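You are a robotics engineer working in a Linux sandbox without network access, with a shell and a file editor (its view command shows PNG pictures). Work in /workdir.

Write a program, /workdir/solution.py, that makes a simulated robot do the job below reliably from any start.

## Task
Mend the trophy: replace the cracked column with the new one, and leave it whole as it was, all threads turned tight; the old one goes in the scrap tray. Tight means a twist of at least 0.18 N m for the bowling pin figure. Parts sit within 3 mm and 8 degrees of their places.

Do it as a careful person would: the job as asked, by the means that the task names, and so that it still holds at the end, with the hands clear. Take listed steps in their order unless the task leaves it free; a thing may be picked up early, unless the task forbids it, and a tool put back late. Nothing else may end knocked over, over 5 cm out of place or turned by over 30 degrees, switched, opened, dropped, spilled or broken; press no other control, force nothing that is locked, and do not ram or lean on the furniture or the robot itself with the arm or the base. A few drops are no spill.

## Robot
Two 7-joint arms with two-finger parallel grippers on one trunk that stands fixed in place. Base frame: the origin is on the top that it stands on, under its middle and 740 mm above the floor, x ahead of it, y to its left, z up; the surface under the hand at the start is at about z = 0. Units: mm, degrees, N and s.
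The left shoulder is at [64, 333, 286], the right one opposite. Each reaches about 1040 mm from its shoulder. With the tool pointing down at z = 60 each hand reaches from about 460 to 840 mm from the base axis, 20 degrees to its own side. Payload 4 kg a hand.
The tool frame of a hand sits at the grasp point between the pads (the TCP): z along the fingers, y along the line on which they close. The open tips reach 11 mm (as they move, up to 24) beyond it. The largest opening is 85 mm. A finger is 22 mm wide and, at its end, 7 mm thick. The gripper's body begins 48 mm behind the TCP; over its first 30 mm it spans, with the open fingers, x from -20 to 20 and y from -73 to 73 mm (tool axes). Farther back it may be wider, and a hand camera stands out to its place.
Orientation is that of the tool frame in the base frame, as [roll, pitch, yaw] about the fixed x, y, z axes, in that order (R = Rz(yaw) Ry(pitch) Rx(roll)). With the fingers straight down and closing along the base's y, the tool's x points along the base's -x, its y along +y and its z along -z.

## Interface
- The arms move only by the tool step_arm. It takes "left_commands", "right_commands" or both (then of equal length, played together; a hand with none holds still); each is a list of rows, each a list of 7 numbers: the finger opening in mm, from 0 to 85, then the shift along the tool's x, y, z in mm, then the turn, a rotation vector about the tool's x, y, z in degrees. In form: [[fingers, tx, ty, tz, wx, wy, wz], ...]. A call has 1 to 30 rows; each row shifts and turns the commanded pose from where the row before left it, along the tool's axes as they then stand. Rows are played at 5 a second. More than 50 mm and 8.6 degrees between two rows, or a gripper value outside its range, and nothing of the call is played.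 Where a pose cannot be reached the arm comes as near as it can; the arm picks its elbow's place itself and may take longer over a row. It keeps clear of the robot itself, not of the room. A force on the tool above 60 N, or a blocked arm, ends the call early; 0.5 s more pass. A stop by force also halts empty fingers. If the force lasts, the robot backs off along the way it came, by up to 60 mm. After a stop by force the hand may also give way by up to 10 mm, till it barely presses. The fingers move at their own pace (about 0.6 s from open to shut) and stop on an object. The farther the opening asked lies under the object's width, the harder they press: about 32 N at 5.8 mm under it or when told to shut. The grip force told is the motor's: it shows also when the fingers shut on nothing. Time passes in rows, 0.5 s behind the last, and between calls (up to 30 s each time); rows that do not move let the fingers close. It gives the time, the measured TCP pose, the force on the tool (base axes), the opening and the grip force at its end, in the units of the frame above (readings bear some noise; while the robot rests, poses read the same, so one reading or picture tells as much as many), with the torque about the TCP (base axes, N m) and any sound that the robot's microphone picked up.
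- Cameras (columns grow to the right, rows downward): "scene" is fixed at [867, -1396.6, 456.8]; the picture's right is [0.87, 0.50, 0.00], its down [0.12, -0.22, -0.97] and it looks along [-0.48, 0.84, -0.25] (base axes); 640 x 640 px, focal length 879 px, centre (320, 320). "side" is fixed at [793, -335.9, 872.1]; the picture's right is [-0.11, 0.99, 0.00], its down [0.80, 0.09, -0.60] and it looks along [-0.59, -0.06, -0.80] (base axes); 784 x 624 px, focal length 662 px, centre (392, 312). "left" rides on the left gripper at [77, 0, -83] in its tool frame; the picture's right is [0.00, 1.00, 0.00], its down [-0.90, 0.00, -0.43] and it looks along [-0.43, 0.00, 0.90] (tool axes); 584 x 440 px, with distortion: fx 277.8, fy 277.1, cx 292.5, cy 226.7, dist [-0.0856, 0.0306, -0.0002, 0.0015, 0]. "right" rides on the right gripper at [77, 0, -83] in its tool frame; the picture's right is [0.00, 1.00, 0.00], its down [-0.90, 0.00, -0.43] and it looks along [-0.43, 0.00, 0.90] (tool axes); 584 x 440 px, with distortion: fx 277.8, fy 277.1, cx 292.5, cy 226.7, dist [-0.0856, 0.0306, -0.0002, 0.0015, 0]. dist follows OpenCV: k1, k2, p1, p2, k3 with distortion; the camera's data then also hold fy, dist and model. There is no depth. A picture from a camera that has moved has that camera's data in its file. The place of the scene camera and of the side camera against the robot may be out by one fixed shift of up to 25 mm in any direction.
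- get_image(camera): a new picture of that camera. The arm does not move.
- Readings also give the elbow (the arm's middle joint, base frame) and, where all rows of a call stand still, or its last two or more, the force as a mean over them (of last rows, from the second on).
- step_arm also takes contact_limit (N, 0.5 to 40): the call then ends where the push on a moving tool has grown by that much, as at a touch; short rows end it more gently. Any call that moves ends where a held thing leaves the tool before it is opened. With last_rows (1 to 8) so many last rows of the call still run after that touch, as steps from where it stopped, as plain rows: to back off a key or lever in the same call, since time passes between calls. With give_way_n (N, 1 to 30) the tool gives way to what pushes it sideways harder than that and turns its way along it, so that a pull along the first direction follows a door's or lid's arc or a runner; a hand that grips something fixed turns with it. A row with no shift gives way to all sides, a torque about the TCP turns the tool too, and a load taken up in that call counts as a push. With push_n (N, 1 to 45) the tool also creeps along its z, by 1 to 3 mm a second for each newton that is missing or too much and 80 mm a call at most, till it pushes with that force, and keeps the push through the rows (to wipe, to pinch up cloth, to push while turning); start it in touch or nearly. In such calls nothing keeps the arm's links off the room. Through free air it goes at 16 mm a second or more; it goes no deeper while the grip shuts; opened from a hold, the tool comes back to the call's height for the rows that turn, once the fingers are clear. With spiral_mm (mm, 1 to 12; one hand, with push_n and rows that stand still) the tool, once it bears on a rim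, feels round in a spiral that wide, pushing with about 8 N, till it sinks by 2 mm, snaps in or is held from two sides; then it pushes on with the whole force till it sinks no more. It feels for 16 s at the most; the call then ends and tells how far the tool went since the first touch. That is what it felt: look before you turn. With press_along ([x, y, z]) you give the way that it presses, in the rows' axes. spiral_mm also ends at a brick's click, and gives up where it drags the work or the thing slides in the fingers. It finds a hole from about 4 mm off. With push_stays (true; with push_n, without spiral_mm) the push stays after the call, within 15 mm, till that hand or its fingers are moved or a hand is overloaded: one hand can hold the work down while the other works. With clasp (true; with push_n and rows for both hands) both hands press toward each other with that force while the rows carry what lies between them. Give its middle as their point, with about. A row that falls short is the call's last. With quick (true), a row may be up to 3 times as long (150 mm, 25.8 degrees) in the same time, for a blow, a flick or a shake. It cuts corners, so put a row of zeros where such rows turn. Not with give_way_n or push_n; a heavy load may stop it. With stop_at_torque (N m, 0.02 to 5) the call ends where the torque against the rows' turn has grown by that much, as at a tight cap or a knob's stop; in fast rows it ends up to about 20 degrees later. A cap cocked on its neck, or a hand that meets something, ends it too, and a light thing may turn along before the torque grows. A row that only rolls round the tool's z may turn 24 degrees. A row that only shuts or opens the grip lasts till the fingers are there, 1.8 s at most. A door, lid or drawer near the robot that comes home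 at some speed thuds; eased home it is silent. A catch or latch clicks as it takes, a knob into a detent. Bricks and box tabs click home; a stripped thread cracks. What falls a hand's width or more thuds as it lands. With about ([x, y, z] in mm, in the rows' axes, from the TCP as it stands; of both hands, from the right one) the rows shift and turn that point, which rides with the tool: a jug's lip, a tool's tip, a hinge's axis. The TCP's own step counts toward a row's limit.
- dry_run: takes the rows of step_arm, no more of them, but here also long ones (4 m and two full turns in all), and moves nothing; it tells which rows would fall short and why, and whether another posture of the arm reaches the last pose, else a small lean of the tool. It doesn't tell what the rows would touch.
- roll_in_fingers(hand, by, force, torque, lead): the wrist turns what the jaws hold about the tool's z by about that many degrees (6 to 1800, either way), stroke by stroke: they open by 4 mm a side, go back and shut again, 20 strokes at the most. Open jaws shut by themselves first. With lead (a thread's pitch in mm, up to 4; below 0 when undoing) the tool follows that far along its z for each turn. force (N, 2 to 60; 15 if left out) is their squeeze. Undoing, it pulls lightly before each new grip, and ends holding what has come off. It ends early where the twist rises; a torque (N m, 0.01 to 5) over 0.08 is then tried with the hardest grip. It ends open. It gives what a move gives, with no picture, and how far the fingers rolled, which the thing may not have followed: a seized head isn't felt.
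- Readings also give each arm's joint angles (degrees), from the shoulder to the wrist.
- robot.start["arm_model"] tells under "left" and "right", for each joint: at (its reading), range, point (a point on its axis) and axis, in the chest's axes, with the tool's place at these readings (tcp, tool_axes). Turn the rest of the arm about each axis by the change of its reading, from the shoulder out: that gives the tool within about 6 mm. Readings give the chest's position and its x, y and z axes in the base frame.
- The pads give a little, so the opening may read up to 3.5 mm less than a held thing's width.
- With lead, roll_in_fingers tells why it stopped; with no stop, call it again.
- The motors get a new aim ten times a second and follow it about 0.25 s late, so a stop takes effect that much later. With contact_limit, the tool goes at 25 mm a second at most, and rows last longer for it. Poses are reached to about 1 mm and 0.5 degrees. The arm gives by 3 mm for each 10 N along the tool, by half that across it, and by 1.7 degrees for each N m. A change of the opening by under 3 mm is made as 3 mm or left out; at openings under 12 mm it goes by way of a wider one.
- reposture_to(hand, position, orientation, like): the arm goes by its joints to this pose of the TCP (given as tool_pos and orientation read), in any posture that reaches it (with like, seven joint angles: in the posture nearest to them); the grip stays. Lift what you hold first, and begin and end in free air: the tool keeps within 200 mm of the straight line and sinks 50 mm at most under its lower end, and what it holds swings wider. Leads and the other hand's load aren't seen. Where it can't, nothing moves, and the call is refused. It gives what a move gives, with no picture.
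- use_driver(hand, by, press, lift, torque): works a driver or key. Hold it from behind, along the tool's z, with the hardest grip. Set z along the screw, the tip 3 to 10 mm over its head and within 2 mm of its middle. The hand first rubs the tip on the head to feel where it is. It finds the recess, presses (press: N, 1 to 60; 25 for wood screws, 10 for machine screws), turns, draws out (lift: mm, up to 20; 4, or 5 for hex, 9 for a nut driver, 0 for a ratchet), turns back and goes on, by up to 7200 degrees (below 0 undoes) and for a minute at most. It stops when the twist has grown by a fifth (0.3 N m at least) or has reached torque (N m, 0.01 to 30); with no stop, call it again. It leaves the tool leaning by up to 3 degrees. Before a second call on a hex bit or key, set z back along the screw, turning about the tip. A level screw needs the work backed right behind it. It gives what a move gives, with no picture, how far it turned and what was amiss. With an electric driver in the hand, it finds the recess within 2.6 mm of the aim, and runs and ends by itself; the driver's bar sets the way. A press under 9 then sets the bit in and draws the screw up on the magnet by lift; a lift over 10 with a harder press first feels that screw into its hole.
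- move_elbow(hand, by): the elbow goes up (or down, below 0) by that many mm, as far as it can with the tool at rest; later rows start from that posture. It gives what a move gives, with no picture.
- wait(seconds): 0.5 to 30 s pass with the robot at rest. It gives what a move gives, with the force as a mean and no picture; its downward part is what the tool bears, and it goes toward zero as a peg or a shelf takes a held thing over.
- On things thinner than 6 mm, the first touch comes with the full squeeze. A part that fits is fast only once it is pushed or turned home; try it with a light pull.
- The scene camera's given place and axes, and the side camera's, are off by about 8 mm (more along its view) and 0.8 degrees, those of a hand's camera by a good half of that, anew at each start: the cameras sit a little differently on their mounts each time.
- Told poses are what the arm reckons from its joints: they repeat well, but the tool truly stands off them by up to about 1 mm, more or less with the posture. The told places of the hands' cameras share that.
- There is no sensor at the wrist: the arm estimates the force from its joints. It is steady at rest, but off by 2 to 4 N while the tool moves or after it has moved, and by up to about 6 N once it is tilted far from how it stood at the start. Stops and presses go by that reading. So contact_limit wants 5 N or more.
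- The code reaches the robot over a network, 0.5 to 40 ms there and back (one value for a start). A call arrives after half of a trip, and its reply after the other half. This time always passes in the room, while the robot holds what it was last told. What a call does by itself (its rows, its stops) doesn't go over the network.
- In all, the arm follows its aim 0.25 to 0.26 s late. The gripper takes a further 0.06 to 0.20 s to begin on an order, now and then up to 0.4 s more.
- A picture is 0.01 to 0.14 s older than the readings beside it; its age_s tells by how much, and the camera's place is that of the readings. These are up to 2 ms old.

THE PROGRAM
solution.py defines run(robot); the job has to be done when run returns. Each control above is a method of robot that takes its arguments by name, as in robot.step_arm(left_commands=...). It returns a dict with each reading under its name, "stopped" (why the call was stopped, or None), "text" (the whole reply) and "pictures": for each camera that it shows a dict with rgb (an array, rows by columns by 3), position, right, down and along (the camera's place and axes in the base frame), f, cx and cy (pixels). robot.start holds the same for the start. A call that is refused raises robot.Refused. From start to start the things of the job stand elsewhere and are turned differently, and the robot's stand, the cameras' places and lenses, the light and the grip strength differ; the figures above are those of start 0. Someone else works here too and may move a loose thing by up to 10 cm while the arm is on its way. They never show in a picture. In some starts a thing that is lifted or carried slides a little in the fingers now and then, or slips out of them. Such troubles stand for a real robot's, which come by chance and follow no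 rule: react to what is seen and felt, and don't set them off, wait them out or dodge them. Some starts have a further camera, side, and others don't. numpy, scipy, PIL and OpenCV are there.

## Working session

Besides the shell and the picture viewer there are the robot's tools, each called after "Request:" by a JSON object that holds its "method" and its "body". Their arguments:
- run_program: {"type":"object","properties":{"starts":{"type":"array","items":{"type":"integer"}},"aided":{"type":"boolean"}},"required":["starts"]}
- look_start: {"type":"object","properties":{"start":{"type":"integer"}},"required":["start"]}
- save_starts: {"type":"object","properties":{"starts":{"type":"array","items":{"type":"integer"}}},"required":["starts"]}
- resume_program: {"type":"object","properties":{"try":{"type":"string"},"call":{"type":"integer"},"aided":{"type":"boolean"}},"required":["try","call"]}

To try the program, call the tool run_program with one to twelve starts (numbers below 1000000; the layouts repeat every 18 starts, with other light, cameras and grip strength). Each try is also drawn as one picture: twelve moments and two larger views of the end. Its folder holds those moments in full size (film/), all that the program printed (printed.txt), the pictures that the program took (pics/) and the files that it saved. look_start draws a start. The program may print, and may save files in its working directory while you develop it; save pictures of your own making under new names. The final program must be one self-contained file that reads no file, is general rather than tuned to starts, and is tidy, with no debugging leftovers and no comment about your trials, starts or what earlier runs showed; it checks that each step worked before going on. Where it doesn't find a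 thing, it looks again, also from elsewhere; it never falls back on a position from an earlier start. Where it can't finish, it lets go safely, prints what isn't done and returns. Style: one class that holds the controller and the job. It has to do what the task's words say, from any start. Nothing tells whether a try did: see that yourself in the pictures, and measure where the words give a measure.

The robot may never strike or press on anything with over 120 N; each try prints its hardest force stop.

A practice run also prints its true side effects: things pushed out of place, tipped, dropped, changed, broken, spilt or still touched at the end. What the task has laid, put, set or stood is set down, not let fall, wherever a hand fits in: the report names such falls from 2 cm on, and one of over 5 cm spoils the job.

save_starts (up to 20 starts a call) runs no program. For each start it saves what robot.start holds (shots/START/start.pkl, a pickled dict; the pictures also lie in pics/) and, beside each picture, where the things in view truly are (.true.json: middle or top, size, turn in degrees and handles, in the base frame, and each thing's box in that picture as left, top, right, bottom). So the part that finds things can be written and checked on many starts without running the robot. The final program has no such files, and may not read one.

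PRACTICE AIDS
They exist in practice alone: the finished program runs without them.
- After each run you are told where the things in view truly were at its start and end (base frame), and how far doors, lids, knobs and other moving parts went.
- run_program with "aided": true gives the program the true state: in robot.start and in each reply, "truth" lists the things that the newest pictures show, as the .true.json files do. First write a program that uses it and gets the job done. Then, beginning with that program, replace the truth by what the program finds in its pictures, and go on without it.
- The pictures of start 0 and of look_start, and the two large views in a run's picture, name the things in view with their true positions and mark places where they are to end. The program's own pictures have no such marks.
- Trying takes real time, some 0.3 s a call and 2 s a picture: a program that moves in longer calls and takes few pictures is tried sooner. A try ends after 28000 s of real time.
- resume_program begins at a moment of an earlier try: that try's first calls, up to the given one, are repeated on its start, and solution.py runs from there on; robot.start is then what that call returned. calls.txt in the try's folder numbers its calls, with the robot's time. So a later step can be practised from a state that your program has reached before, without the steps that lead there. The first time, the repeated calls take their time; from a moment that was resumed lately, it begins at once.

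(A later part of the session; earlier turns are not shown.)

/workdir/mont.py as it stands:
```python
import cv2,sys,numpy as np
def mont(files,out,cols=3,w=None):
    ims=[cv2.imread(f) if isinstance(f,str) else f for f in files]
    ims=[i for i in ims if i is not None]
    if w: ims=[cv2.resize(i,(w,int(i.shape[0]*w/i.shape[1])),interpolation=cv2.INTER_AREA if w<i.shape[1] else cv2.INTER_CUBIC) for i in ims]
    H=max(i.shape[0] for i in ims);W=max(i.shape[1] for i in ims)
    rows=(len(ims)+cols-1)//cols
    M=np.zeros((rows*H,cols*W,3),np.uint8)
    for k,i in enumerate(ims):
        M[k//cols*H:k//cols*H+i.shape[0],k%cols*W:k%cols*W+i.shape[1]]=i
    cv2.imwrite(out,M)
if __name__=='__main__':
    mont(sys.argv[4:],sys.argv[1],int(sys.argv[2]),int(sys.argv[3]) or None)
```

Request:
{"method": "resume_program", "body": {"try": "011_start15", "call": 35, "aided": true}}

```text
start 15: the program ran to its end; ended at 153 s after 125 calls; force stops 0; side effects: bt pin is still touched; picture: runs/013_start15/film.png
truly, at the start (base frame, mm): trophy base middle [287.0, -286.0, 86.0], turned -83.0 degrees; column ring middle [287.0, -286.0, 38.0], turned -83.0 degrees; column middle [346.0, -554.0, 38.0], turned -150.0 degrees; marble tier middle [287.0, -286.0, 125.0], turned -83.0 degrees; trophy riser middle [287.0, -286.0, 147.0], turned -83.0 degrees; bowling pin figure middle [287.0, -286.0, 207.0], turned -83.0 degrees; cracked column middle [287.0, -286.0, 79.0], turned -83.0 degrees; scrap tray top [439.0, -407.0, 4.0], turned -39.0 degrees; trophy leaflet middle [455.0, -89.0, 133.0], turned -60.0 degrees; scrap tray middle [439.0, -407.0, 18.0], turned -39.0 degrees
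truly, at the end (base frame, mm): trophy base middle [290.0, -288.0, 86.0], turned -110.0 degrees; column ring middle [290.0, -288.0, 38.0], turned -110.0 degrees; column middle [346.0, -554.0, 38.0], turned -150.0 degrees; marble tier middle [290.0, -288.0, 125.0], turned -110.0 degrees; trophy riser middle [291.0, -288.0, 147.0], turned -110.0 degrees; bowling pin figure middle [290.0, -288.0, 207.0], turned -73.0 degrees; cracked column middle [289.0, -287.0, 80.0], turned -110.0 degrees; scrap tray top [439.0, -407.0, 4.0], turned -39.0 degrees; scrap tray middle [439.0, -407.0, 18.0], turned -39.0 degrees; trophy leaflet middle [455.0, -89.0, 133.0], turned -60.0 degrees
2/3/-83:-0.15 5/6/-83:-0.12 9/9/-83:-0.24 12/12/-83:-0.13 15/15/-83:-0.12 18/18/-83:0.01 21/21/-83:-0.03 24/24/-83:-0.02 27/28/-83:-0.05 30/30/-83:0.09 33/34/-83:-0.04 36/37/-83:-0.10 39/40/-83:-0.09 42/43/-83:-0.04
43.0
38/39/-83:-0.21 34/35/-83:-0.01 30/31/-83:-0.15 26/27/-83:0.00 22/23/-83:0.02 18/18/-83:0.00 14/15/-83:0.10 10/11/-83:0.11 6/7/-83:0.17 2/3/-83:0.36 -2/-1/-83:0.20 -6/-5/-83:0.08 -10/-9/-83:0.05 -14/-12/-83:0.40 -18/-12/-83:0.25 -22/-12/-83:0.34
-12.0
open 0.23 -0.13 -12.0
regrip -12.0
-19/-9/-83:-0.35 -15/-4/-83:-0.38 -10/0/-83:-0.29 -7/3/-83:-0.29 -2/8/-83:-0.11 2/10/-83:-0.13 6/14/-83:0.03 10/18/-83:-0.20 14/22/-83:0.01 18/26/-83:-0.03 21/30/-83:-0.14 26/34/-83:-0.09 30/38/-83:-0.03
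38.0
26/34/-83:0.06 22/31/-83:0.15 18/27/-83:0.00 14/23/-83:0.11 10/18/-83:-0.11 6/15/-83:0.09 2/11/-83:0.09 -2/5/-83:0.06 -6/1/-83:0.13 -10/1/-86:-0.04 -14/0/-90:-0.13 -18/1/-94:-0.12 -22/0/-97:-0.19 -26/0/-102:0.17 -30/0/-105:0.07 -34/0/-109:-0.07
0.0
open -0.07 0.06 0.0
regrip 0.0
-30/3/-109:-0.27 -27/7/-109:-0.14 -22/11/-109:-0.12 -18/15/-109:-0.20 -14/19/-109:-0.10 -10/23/-109:0.02 -6/30/-109:-0.02 -2/33/-109:-0.14 2/38/-109:-0.22 6/42/-109:-0.09 10/46/-109:-0.33 14/50/-109:0.15 18/53/-109:-0.05
53.0
0.2 0.0 -110.0 {'stopped': 'the twist at the wrist rose to the torque asked for', 'clock': 119.6, 'fingers rolled': 42.0, 'strokes': 2} [ 10.4 233.2 211.9   5.1   0.1]
9/4/-110:-0.28 13/8/-110:-0.18 17/12/-110:-0.18 21/16/-110:-0.24 25/20/-110:-0.06 29/24/-110:-0.03 33/28/-110:0.00 37/32/-110:-0.10 41/36/-110:0.10 45/40/-110:-0.22 49/44/-110:-0.02 53/48/-110:0.07
48.0
0.3 -10.0 -110.0 {'stopped': 'the twist at the wrist rose to the torque asked for', 'clock': 142.8, 'fingers rolled': 41.0, 'strokes': 2} [ 10.4 234.1 211.7  38.1   0.2]
42/-8/-110:-0.33 46/-4/-110:-0.21 50/0/-110:-0.14 54/5/-110:-0.32 58/9/-110:-0.08 62/13/-110:-0.12 66/17/-110:-0.01 70/21/-110:-0.10 74/25/-110:-0.02 78/29/-110:0.06 82/33/-110:-0.29 86/37/-110:-0.29
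37.0
```

```bash
cd /workdir; python3 - <<'E'
from mont import *
import pickle
ims=[cv2.imdecode(pickle.load(open(f'runs/011_start15/v{i:03d}.pkl','rb'))['pic']['rgb'],1)[:,:,::-1] for i in (8,24,25,26,27,28,29,30,31,32,34,35,36,38,40,41)]
mont(ims,'v/a.png',4,480)
E
```

```text
(no output)
```

View /workdir/v/a.png

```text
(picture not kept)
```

```bash
cd /workdir
grep "step_a" runs/013_start15/log.txt | sed -n '17,82p' | cut -c1-125
```

```text
  #19 step_a r n1  t54/36 [ 287.4 -286.3  211.9] st [37.7  0.2] F [ 1.  -0.1 -0.4] Mz -0.21 gap 25.9 31.3 elb 8 
  #20 step_a r n1  t55/38 [ 287.4 -286.3  211.9] st [34.   0.2] F [ 0.9  0.5 -0.3] Mz -0.01 gap 25.9 30.3 elb 7 
  #21 step_a r n1  t56/41 [ 287.4 -286.3  211.9] st [29.8  0.2] F [ 1.1  0.8 -0.3] Mz -0.15 gap 25.9 30.4 elb 7 
  #22 step_a r n1  t56/43 [ 287.4 -286.2  211.9] st [26.1  0.2] F [ 2.1  0.4 -0.2] Mz 0.0 gap 25.9 30.1 elb 7 
  #23 step_a r n1  t57/45 [ 287.4 -286.2  211.9] st [22.   0.2] F [ 0.9  0.7 -0.3] Mz 0.02 gap 25.9 31.1 elb 7 
  #24 step_a r n1  t58/47 [ 287.3 -286.2  211.8] st [17.7  0.2] F [0.2 0.6 0.3] Mz 0.0 gap 25.9 30.6 elb 7 
  #25 step_a r n1  t58/49 [ 287.3 -286.2  211.8] st [13.9  0.2] F [-0.4  0.1 -0.5] Mz 0.1 gap 25.9 30.7 elb 7 
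  #26 step_a r n1  t59/51 [ 287.3 -286.2  211.8] st [9.9 0.2] F [0.6 0.4 0.6] Mz 0.11 gap 25.9 30.7 elb 7 
  #27 step_a r n1  t60/53 [ 287.3 -286.2  211.8] st [5.9 0.2] F [1.2 0.6 0. ] Mz 0.17 gap 25.9 30.9 elb 7 
  #28 step_a r n1  t61/55 [ 287.3 -286.2  211.8] st [2.2 0.2] F [ 1.3 -0.3 -0.8] Mz 0.36 gap 25.9 30.7 elb 7 
  #29 step_a r n1  t61/57 [ 287.3 -286.2  211.8] st [-2.   0.2] F [ 0.4  0.5 -0.1] Mz 0.2 gap 25.9 30.6 elb 7 
  #30 step_a r n1  t62/59 [ 287.3 -286.1  211.8] st [-6.   0.2] F [2.  0.1 0.5] Mz 0.08 gap 25.9 30.5 elb 7 
  #31 step_a r n1  t63/61 [ 287.3 -286.1  211.8] st [-9.7  0.2] F [ 1.5 -0.4  0.1] Mz 0.05 gap 25.9 30.7 elb 6 
  #32 step_a r n1  t63/63 [ 287.3 -286.1  211.8] st [-13.6   0.2] F [0.4 0.3 0.2] Mz 0.4 gap 25.9 31.4 elb 6 
  #33 step_a r n1  t64/65 [ 287.4 -286.1  211.8] st [-17.6   0.2] F [ 1.2 -0.5  0.1] Mz 0.25 gap 25.9 30.8 elb 6 
  #34 step_a r n1  t65/67 [ 287.3 -286.1  211.7] st [-21.5   0.2] F [1.6 0.1 0.1] Mz 0.34 gap 25.9 30.7 elb 6 
  #37 step_a r n1  t67/74 [ 287.3 -286.1  211.7] st [-22.1   0.2] F [ 1.2 -0.1 -0.1] Mz -0.13 gap 41.3 0.1 elb 6 
  #40 step_a r n1  t69/77 [ 287.4 -286.1  211.8] st [-22.1   0.2] F [1.2 0.  0.1] Mz -0.13 gap 25.9 31.1 elb 6 
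  #42 step_a r n1  t70/80 [ 287.4 -286.1  211.8] st [-18.8   0.2] F [ 0.6  1.7 -0.3] Mz -0.35 gap 25.9 30.8 elb 6 
  #43 step_a r n1  t71/82 [ 287.4 -286.1  211.8] st [-14.5   0.2] F [1.6 0.8 0.8] Mz -0.38 gap 25.9 30.5 elb 6 
  #44 step_a r n1  t71/84 [ 287.4 -286.1  211.8] st [-10.4   0.2] F [0.1 0.3 1.4] Mz -0.29 gap 25.9 31.0 elb 6 
  #45 step_a r n1  t72/86 [ 287.4 -286.1  211.8] st [-6.6  0.2] F [1.4 0.5 0.3] Mz -0.29 gap 25.9 30.5 elb 6 
  #46 step_a r n1  t73/88 [ 287.4 -286.1  211.8] st [-2.4  0.2] F [ 0.7 -0.1  0.5] Mz -0.11 gap 25.9 30.6 elb 7 
  #47 step_a r n1  t74/90 [ 286.9 -286.1  211.7] st [1.6 0.1] F [-1.3  0.5  0.1] Mz -0.13 gap 25.9 30.2 elb 7 
  #48 step_a r n1  t74/93 [ 287.  -286.1  211.7] st [5.7 0. ] F [-1.3  0.3  0.3] Mz 0.03 gap 25.9 30.9 elb 7 
  #49 step_a r n1  t75/95 [ 287.  -286.1  211.7] st [9.6 0. ] F [-1.6  0.9  1.2] Mz -0.2 gap 25.9 30.5 elb 7 
  #50 step_a r n1  t76/97 [ 287.  -286.1  211.7] st [13.8 -0.1] F [-2.2  1.7  1.2] Mz 0.01 gap 25.9 30.8 elb 7 
  #51 step_a r n1  t76/99 [ 287.  -286.1  211.7] st [17.6 -0.1] F [-1.5  1.9  1.5] Mz -0.03 gap 25.9 30.3 elb 7 
  #52 step_a r n1  t77/102 [ 287.1 -286.2  211.8] st [21.5 -0.2] F [-1.7  2.8  0.6] Mz -0.14 gap 25.9 30.9 elb 7 
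  #53 step_a r n1  t78/104 [ 287.  -286.2  211.8] st [25.6 -0. ] F [-1.8  1.7  1.4] Mz -0.09 gap 25.9 30.4 elb 7 
  #54 step_a r n1  t78/106 [ 287.1 -286.2  211.8] st [29.8  0. ] F [-2.8  1.5  1. ] Mz -0.03 gap 25.9 31.3 elb 7 
  #56 step_a r n1  t79/109 [ 287.1 -286.2  211.8] st [25.7 -0.1] F [-2.2  1.4  1. ] Mz 0.06 gap 25.9 30.9 elb 7 
  #57 step_a r n1  t80/112 [ 287.1 -286.2  211.8] st [22.1 -0.1] F [-1.7  0.8  0.6] Mz 0.15 gap 25.9 30.7 elb 7 
  #58 step_a r n1  t81/114 [ 287.1 -286.2  211.7] st [17.9 -0.1] F [-2.   2.2  0.7] Mz 0.0 gap 25.9 30.9 elb 7 
  #59 step_a r n1  t81/116 [ 287.1 -286.1  211.7] st [14.  -0.2] F [-2.6  1.3 -0.6] Mz 0.11 gap 25.9 30.5 elb 6 
  #60 step_a r n1  t82/118 [ 287.1 -286.1  211.7] st [9.7 0.1] F [-2.8  0.1  1.1] Mz -0.11 gap 25.9 31.1 elb 7 
  #61 step_a r n1  t83/120 [ 287.1 -286.1  211.7] st [5.9 0.1] F [-1.7  0.4  1.3] Mz 0.09 gap 25.9 30.6 elb 6 
  #62 step_a r n1  t84/123 [ 287.1 -286.1  211.7] st [2. 0.] F [-3.1  0.4  1.5] Mz 0.09 gap 25.9 30.7 elb 6 
  #63 step_a r n1  t85/127 [ 287.7 -285.7  211.5] st [-2.  0.] F [ 1.1  0.  -0.1] Mz 0.06 gap 25.9 30.9 elb 6 
  #64 step_a r n1  t86/131 [ 287.5 -285.8  211.5] st [-6.2  0. ] F [1.  1.1 0. ] Mz 0.13 gap 25.9 31.0 elb 6 
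  #65 step_a r n1  t87/133 [ 286.8 -286.1  211.7] st [-9.8 -0.1] F [ 0.5  0.5 -3.3] Mz -0.04 gap 25.9 30.7 elb 6 
  #66 step_a r n1  t88/135 [ 287.5 -287.   211.9] st [-14.    0.4] F [ 1.6 -0.4 -4. ] Mz -0.13 gap 25.9 30.4 elb 6 
  #67 step_a r n1  t89/136 [ 286.9 -285.5  211.9] st [-18.3  -0. ] F [-1.7  1.7 -0.4] Mz -0.12 gap 25.9 30.6 elb 6 
  #68 step_a r n1  t89/138 [ 288.  -286.8  212. ] st [-22.    0.2] F [ 2.8  1.2 -0.2] Mz -0.19 gap 25.9 31.0 elb 6 
  #69 step_a r n1  t90/141 [ 286.3 -287.3  211.7] st [-26.2  -0.1] F [-0.9 -0.6 -0.7] Mz 0.17 gap 25.9 30.9 elb 6 
  #70 step_a r n1  t91/143 [ 288.1 -285.5  212.3] st [-30.1   0.1] F [ 0.5  2.9 -1.4] Mz 0.07 gap 25.9 31.2 elb 6 
  #71 step_a r n1  t92/145 [ 287.5 -287.1  212.5] st [-34.2   0.3] F [ 0.9 -0.3  0.9] Mz -0.07 gap 25.9 30.6 elb 5 
  #74 step_a r n1  t94/151 [ 287.9 -286.   211.8] st [-34.2   0.2] F [0.5 1.3 0.2] Mz 0.05 gap 41.3 0.1 elb 5 
  #77 step_a r n1  t97/155 [ 287.6 -286.8  212. ] st [-34.    0.1] F [ 0.  -1.2  0.1] Mz 0.17 gap 25.9 30.9 elb 6 
  #79 step_a r n1  t98/158 [ 287.6 -286.9  212. ] st [-30.4   0.1] F [ 1.2 -3.6  0.6] Mz -0.27 gap 25.9 30.7 elb 6 
  #80 step_a r n1  t98/160 [ 287.6 -286.9  212. ] st [-26.6   0.1] F [ 0.3 -2.2  0.2] Mz -0.14 gap 25.9 31.2 elb 6 
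  #81 step_a r n1  t99/163 [ 287.6 -286.9  212.1] st [-22.4   0.1] F [ 0.9 -1.8  1.2] Mz -0.12 gap 25.9 30.5 elb 6 
  #82 step_a r n1  t100/165 [ 287.6 -287.1  212.1] st [-18.3   0.1] F [ 0.6 -2.7  0.8] Mz -0.2 gap 25.9 30.9 elb 6 
  #83 step_a r n1  t100/167 [ 287.7 -286.9  212.2] st [-14.4   0.1] F [ 0.2 -2.9  0.9] Mz -0.1 gap 25.9 31.2 elb 6 
  #84 step_a r n1  t101/169 [ 287.8 -286.8  212.2] st [-10.4   0.1] F [-0.3 -3.7  0. ] Mz 0.02 gap 25.9 31.0 elb 6 
  #85 step_a r n1  t102/171 [ 287.5 -287.1  212.2] st [-6.4  0.1] F [ 0.2 -2.3  0.2] Mz -0.02 gap 25.9 31.3 elb 6 
  #86 step_a r n1  t102/174 [ 287.7 -286.9  212.3] st [-2.4  0. ] F [ 0.6 -1.9 -0.8] Mz -0.14 gap 25.9 30.5 elb 6 
  #87 step_a r n1  t103/176 [ 287.8 -286.9  212.3] st [1.8 0. ] F [ 0.7 -2.9  0.5] Mz -0.22 gap 25.9 31.2 elb 6 
  #88 step_a r n1  t104/178 [ 287.7 -287.3  212.3] st [6.1 0. ] F [ 1.1 -2.4  0.6] Mz -0.09 gap 25.9 30.9 elb 6 
  #89 step_a r n1  t105/181 [ 287.8 -287.3  212.3] st [ 9.9 -0. ] F [ 1.7 -1.7  0. ] Mz -0.33 gap 25.9 31.0 elb 6 
  #90 step_a r n1  t105/183 [ 287.9 -287.3  212.3] st [13.8  0. ] F [ 2.5 -1.5  0. ] Mz 0.15 gap 25.9 30.8 elb 6 
  #91 step_a r n1  t106/186 [ 288.1 -287.3  212.4] st [17.7 -0.1] F [ 0.8 -2.1 -0.6] Mz -0.05 gap 25.9 30.5 elb 6 
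  #95 step_a r n1  t121/221 [ 289.6 -288.   211.9] st [5.1 0.1] F [-0.2 -1.   0.4] Mz 0.0 gap 25.9 30.9 elb 5 
  #96 step_a r n1  t121/222 [ 289.6 -288.1  211.9] st [8.9 0.1] F [0.  0.5 0. ] Mz -0.28 gap 25.9 30.9 elb 5 
  #97 step_a r n1  t122/224 [ 289.6 -288.1  211.9] st [12.8  0.1] F [0.6 1.4 0. ] Mz -0.18 gap 25.9 30.7 elb 5 
  #98 step_a r n1  t123/225 [ 289.7 -288.2  211.9] st [16.9  0.1] F [ 0.1  1.4 -0.3] Mz -0.18 gap 25.9 30.6 elb 6 
```

```bash
cd /workdir && ls -la . parts dev && wc -l parts/* dev/*.py && cat build.py
```

```text
.:
total 136
drwxr-xr-x 10 agent agent  4096 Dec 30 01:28 .
drwxr-xr-x 22 root  root   4096 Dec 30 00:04 ..
drwxr-xr-x  2 agent agent  4096 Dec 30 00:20 __pycache__
-rw-r--r--  1 agent agent  3877 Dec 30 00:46 body.py
-rw-r--r--  1 agent agent   466 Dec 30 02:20 build.py
drwxr-xr-x  2 agent agent  4096 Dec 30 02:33 dev
-rw-r--r--  1 agent agent  5598 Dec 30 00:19 lib.py
-rw-r--r--  1 agent agent   684 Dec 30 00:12 mont.py
drwxr-xr-x  2 agent agent  4096 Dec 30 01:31 parts
drwxr-xr-x  2 agent agent  4096 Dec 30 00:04 pics
drwxr-xr-x 16 agent agent  4096 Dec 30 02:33 runs
drwxr-xr-x 38 agent agent  4096 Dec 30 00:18 shots
-rw-r--r--  1 agent agent 50656 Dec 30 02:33 solution.py
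drwxr-xr-x  3 agent agent  4096 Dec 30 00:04 start0
-rw-r--r--  1 agent agent   647 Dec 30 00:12 summ.py
-rw-r--r--  1 agent agent  1014 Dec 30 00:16 t_fk.py
-rw-r--r--  1 agent agent  2263 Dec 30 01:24 t_plan.py
-rw-r--r--  1 agent agent   739 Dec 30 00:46 t_probe.py
-rw-r--r--  1 agent agent  1503 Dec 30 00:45 t_top.py
drwxr-xr-x  2 agent agent  4096 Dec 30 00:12 v

dev:
total 32
drwxr-xr-x  2 agent agent 4096 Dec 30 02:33 .
drwxr-xr-x 10 agent agent 4096 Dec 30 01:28 ..
-rw-r--r--  1 agent agent 4007 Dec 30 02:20 common.py
-rw-r--r--  1 agent agent  921 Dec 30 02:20 exp_insert.py
-rw-r--r--  1 agent agent 1356 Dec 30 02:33 exp_torque.py
-rw-r--r--  1 agent agent  725 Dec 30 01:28 survey.py
-rw-r--r--  1 agent agent  294 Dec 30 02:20 truth.py
-rw-r--r--  1 agent agent 3975 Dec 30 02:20 truthlib.py

parts:
total 56
drwxr-xr-x  2 agent agent  4096 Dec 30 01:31 .
drwxr-xr-x 10 agent agent  4096 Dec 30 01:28 ..
-rw-r--r--  1 agent agent  4094 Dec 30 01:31 10_head.py
-rw-r--r--  1 agent agent  3329 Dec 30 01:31 20_body.py
-rw-r--r--  1 agent agent  2454 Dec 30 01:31 30_things.py
-rw-r--r--  1 agent agent 14507 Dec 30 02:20 50_control.py
-rw-r--r--  1 agent agent  6841 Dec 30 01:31 70_plan.py
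-rw-r--r--  1 agent agent 10106 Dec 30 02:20 80_job.py
  114 parts/10_head.py
   63 parts/20_body.py
   60 parts/30_things.py
  278 parts/50_control.py
  123 parts/70_plan.py
  210 parts/80_job.py
   63 dev/common.py
   14 dev/exp_insert.py
   22 dev/exp_torque.py
   14 dev/survey.py
    9 dev/truth.py
   82 dev/truthlib.py
 1052 total
import sys, glob, re
name = sys.argv[1]
src = ''.join(open(f).read() for f in sorted(glob.glob('/workdir/parts/*.py')))
if name != 'final':
    tail = re.sub(r'#include (\w+)', lambda m: open(f'/workdir/dev/{m[1]}.py').read(), open(f'/workdir/dev/{name}.py').read())
    src += '\n\n' + open('/workdir/dev/common.py').read() + '\n\n' + tail
open('/workdir/solution.py', 'w').write(src)
compile(src, 'solution.py', 'exec')
print(name, len(src.splitlines()), 'lines')
```

```bash
cd /workdir && cat parts/10_head.py parts/20_body.py parts/30_things.py
```

```text
"""Mend the bowling trophy: swap its cracked column for the new one.

The figure is unscrewed; figure, riser and tier are lifted off the rod and set aside; the cracked
column goes into the scrap tray; the new column, tier and riser go over the rod, and the figure is
screwed tight.

Units are mm, degrees, N and N m. A pose is a 4 x 4 matrix in the base frame; a thing's own frame
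sits in the middle of its foot. A hand's *state* is (bearing, radius, height, spin, tilt): its TCP in
cylinder coordinates round its own arm, the heading of its camera side against that bearing, and
the lean of its fingers toward the camera side.
"""
import heapq
from collections import namedtuple

import cv2
import numpy as np
from scipy.spatial.transform import Rotation

HANDS = ("left", "right")
UP = np.array([0.0, 0.0, 1.0])

# ------------------------------------------------------------------------------------- geometry


def frame(position=(0, 0, 0), yaw=0.0, pitch=0.0, roll=0.0):
    """Pose, or array of poses, from a position and angles about the fixed x, y, z axes."""
    angles = np.stack(np.broadcast_arrays(roll, pitch, yaw), -1)
    shape = np.broadcast_shapes(angles.shape[:-1], np.shape(position)[:-1])
    pose = np.broadcast_to(np.eye(4), shape + (4, 4)).copy()
    turn = Rotation.from_euler("xyz", angles.reshape(-1, 3), degrees=True).as_matrix()
    pose[..., :3, :3] = turn.reshape(angles.shape[:-1] + (3, 3))
    pose[..., :3, 3] = position
    return pose


def nudge(step):
    """Pose from a shift and a rotation vector."""
    pose = np.eye(4)
    pose[:3, :3] = Rotation.from_rotvec(step[3:], degrees=True).as_matrix()
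    pose[:3, 3] = step[:3]
    return pose


def step_between(a, b):
    """Shift and rotation vector that lead from pose a to pose b, in the axes of a."""
    change = np.linalg.inv(a) @ b
    turn = Rotation.from_matrix(change[..., :3, :3]).as_rotvec(degrees=True)
    return np.concatenate([change[..., :3, 3], turn], -1)


def apply(pose, points):
    return np.asarray(points, float) @ np.swapaxes(pose[..., :3, :3], -1, -2) + pose[..., None, :3, 3]


def shifted(pose, shift):
    pose = pose.copy()
    pose[..., :3, 3] += shift
    return pose


def length(vectors):
    return np.linalg.norm(vectors, axis=-1)


def wrap(angle, period=360):
    return (angle + period / 2) % period - period / 2


def heading(vector):
    return np.degrees(np.arctan2(vector[..., 1], vector[..., 0]))


def direction(angle):
    angle = np.radians(angle)
    return np.stack([np.cos(angle), np.sin(angle), 0 * angle], -1)


def lean(pose):
    """Angle between a thing's axis and the vertical."""
    return np.degrees(np.arccos(np.clip(pose[2, 2], -1, 1)))


def grid(*axes):
    return np.stack(np.meshgrid(*axes, indexing="ij"), -1).reshape(-1, len(axes)).astype(float)


def chain(start, end, radius, count):
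    """Balls (x, y, z, radius) along a line, or along each of an array of lines."""
    centres = np.moveaxis(np.linspace(np.asarray(start, float), np.asarray(end, float), count), 0, -2)
    return np.concatenate([centres, np.full(centres.shape[:-1] + (1,), float(radius))], -1)


def carried(pose, balls):
    centres = apply(pose, balls[:, :3])
    return np.concatenate([centres, np.broadcast_to(balls[:, 3:], centres.shape[:-1] + (1,))], -1)


def gap_between(a, b):
    """Least distance between two sets of balls, for each leading index."""
    squares = (a[..., :3] ** 2).sum(-1)[..., :, None] + (b[..., :3] ** 2).sum(-1)[..., None, :]
    squares = squares - 2 * a[..., :3] @ np.swapaxes(b[..., :3], -1, -2)
    return (np.sqrt(np.maximum(squares, 0)) - a[..., :, None, 3] - b[..., None, :, 3]).min((-1, -2))


def block_distance(points, pose, half, is_round):
    """Signed distance of points from a box, or from a cylinder round the pose's z."""
    local = np.abs((points - pose[:3, 3]) @ pose[:3, :3])
    if is_round:
        excess = np.stack([np.hypot(local[..., 0], local[..., 1]) - half[0], local[..., 2] - half[2]], -1)
    else:
        excess = local - half
    return length(np.maximum(excess, 0)) + np.minimum(excess.max(-1), 0)


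# ------------------------------------------------------------------------------------ the robot

UPPER_ARM, FOREARM, WRIST_TO_TCP = 420.8, 314.3, 309.5
SPIN_LIMIT = 130            # beyond this the arm swings its elbow to spare the last joint
ROBOT_MARGIN = 16           # the arm refuses to come nearer to the robot itself
WALL_MARGIN = 35

MAST = np.vstack([[[0, 0, 15, 52], [0, 0, 65, 45]], chain([40, 0, 112], [-80, 0, 112], 30, 5),
                  chain([0, 0, 130], [-155, 0, 690], 21, 24), chain([-155, 0, 690], [-150, 0, 850], 26, 6),
                  chain([-110, -50, 845], [-110, 50, 845], 55, 3)])
HAND_BODY = np.vstack([chain([0, 0, -250], [0, 0, -105], 42, 5), chain([52, -30, -150], [52, 30, -150], 20, 3),
                       [[55, 0, -100, 14], [80, 0, -90, 21], [-48, 0, -100, 24]],
                       chain([0, -45, -72], [0, 45, -72], 24, 4)])


def finger_reach(opening):
    """How far the finger tips stand beyond the TCP at an opening."""
    return 11 + np.sqrt(57.15 ** 2 - (opening / 2 - 5) ** 2) - 43.1


def hand_balls(opening):
    tip, side = finger_reach(opening), opening / 2
    finger = [[x, side + 4, tip - z, 5] for x in (-6, 6) for z in (5, 14, 23)]
    finger += [[0, side + 11, tip - 38, 15], [0, side / 2 + 34, tip - 58, 17]]
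    return np.vstack([HAND_BODY, finger, np.array(finger) * [1, -1, 1, 1]])


def pedestal_balls(shoulder):
    return np.vstack([chain(shoulder * [1, 1, 0] + 20 * UP, shoulder - 45 * UP, 47, 7), [[*shoulder, 50]]])


def arm_balls(shoulder, elbow, wrist, bearing):
    """The moving links: first two balls of the shoulder, then the upper arm, elbow, forearm and wrist."""
    across = direction(bearing + 90)
    return np.concatenate([chain(shoulder - 24 * across, shoulder + 24 * across, 48, 2),
                           chain(shoulder + (elbow - shoulder) / 8, elbow, 48, 8),
                           chain(elbow - 25 * across, elbow + 25 * across, 48, 2),
                           chain(elbow + (wrist - elbow) / 6, wrist, 43, 6),
                           chain(wrist - 25 * across, wrist + 25 * across, 38, 2)], -2)


def posture(shoulder, poses):
    """Elbow-up posture for tool poses: the arm's balls, its elbow, its joints, and the degrees they can spare."""
    wrist = poses[..., :3, 3] - WRIST_TO_TCP * poses[..., :3, 2]
    out = wrist - shoulder
    bearing, span = heading(out), length(out)

    def corner(a, b, c):
        return np.degrees(np.arccos(np.clip((a * a + b * b - c * c) / (2 * a * b), -1, 1)))

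    bend = 180 - corner(UPPER_ARM, FOREARM, span)
    rise = np.degrees(np.arccos(out[..., 2] / span)) - corner(UPPER_ARM, span, FOREARM)
    elbow = shoulder + UPPER_ARM * frame(yaw=bearing, pitch=rise)[..., :3, 2]
    turn = np.swapaxes(frame(yaw=bearing, pitch=rise + bend)[..., :3, :3], -1, -2) @ poses[..., :3, :3] * [-1, -1, 1]
    twist = heading(turn[..., :2, 2])
    flex = np.degrees(np.arccos(np.clip(turn[..., 2, 2], -1, 1)))
    roll = heading(turn[..., 2, :2] * [-1, 1])
    spare = np.min([165 - abs(bearing), (bend - 12) / 2, 3 * (143 - bend), 110 - abs(twist), flex - 15, 114 - flex,
                    2 * (SPIN_LIMIT + 3 - abs(roll))], 0)
    joints = np.stack([bearing, rise, 0 * rise, bend, -twist, flex, -roll], -1)
    return arm_balls(shoulder, elbow, wrist, bearing), elbow, joints, spare


# ----------------------------------------------------------------------------------- the things

ROD_TOP, RING_TOP, TRAY_FLOOR = 173.0, 42.0, 4.0
THREAD_PITCH, THREAD_LENGTH = 1.0, 6.0
TIGHT, TWIST_AIM = 0.18, 0.25
TOUCH = 6                   # the least push that the arm feels for sure

# name: (width where it is gripped, height)
PARTS = {"figure": (27.0, 92.0), "riser": (40.0, 28.0), "tier": (56.0, 16.0),
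         "cracked column": (42.0, 75.0), "new column": (42.0, 75.0)}
SEATS = {"figure": 161.0, "riser": 133.0, "tier": 117.0, "cracked column": RING_TOP, "new column": RING_TOP}

LEAFLET_BOARD = frame([0, -96, 0], roll=-27)

# name: [(pose of a block's middle, half sizes, round or not)]
BLOCKS = {
    "base": [(frame([0, 0, 17]), (52.5, 52.5, 17), False), (frame([0, 0, 38]), (27, 27, 4), True),
             (frame([0, 0, 104]), (3, 3, 69), True)],
    "tray": [(frame([0, 0, 17.5]), (70, 60, 17.5), False)],
    "leaflet": [(LEAFLET_BOARD @ frame([0, 55, 149]), (210, 55, 149), False)],
    "figure": [(frame([0, 0, 46]), (17, 17, 46), True)],
    "riser": [(frame([0, 0, 14]), (20, 20, 14), True)],
    "tier": [(frame([0, 0, 8]), (28, 28, 8), False)],
    "cracked column": [(frame([0, 0, 37.5]), (22, 22, 37.5), True)],
    "new column": [(frame([0, 0, 37.5]), (22, 22, 37.5), True)],
}


def load_balls(name):
    """Balls that cover a part."""
    _, (radius, _, half_height), is_round = BLOCKS[name][0]
    if is_round:
        inset = min(radius / 2, half_height)
        return chain([0, 0, inset], [0, 0, 2 * half_height - inset], radius + 2, 4)
    return np.c_[grid([-19, 0, 19], [-19, 0, 19], [half_height]), np.full(9, 13)]


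def symmetries(name):
    """The turns about its axis that leave a part as it is."""
    return frame(yaw=np.arange(0, 360, 90 if name == "tier" else 15))


def opening_for(name):
    return PARTS[name][0] + 18


def upright_grasp(name, tilt):
    """Pose of the tool in the frame of a standing part, with the camera toward the part's x."""
    if name == "figure":
        height, inset = 42, 15.4
    elif name.endswith("column"):     # the rod must pass the palm: deep only where the hand leans enough
        height, inset = (56, 15) if abs(tilt) >= 30 else (70.5, 7)
    else:
        height, inset = 10 + 0.15 * abs(tilt), 7
    return frame([0, 0, height], 0, -tilt, 180) @ frame([0, 0, inset - finger_reach(PARTS[name][0])])


Plan = namedtuple("Plan", "hand tilt turn grasp place where")
```

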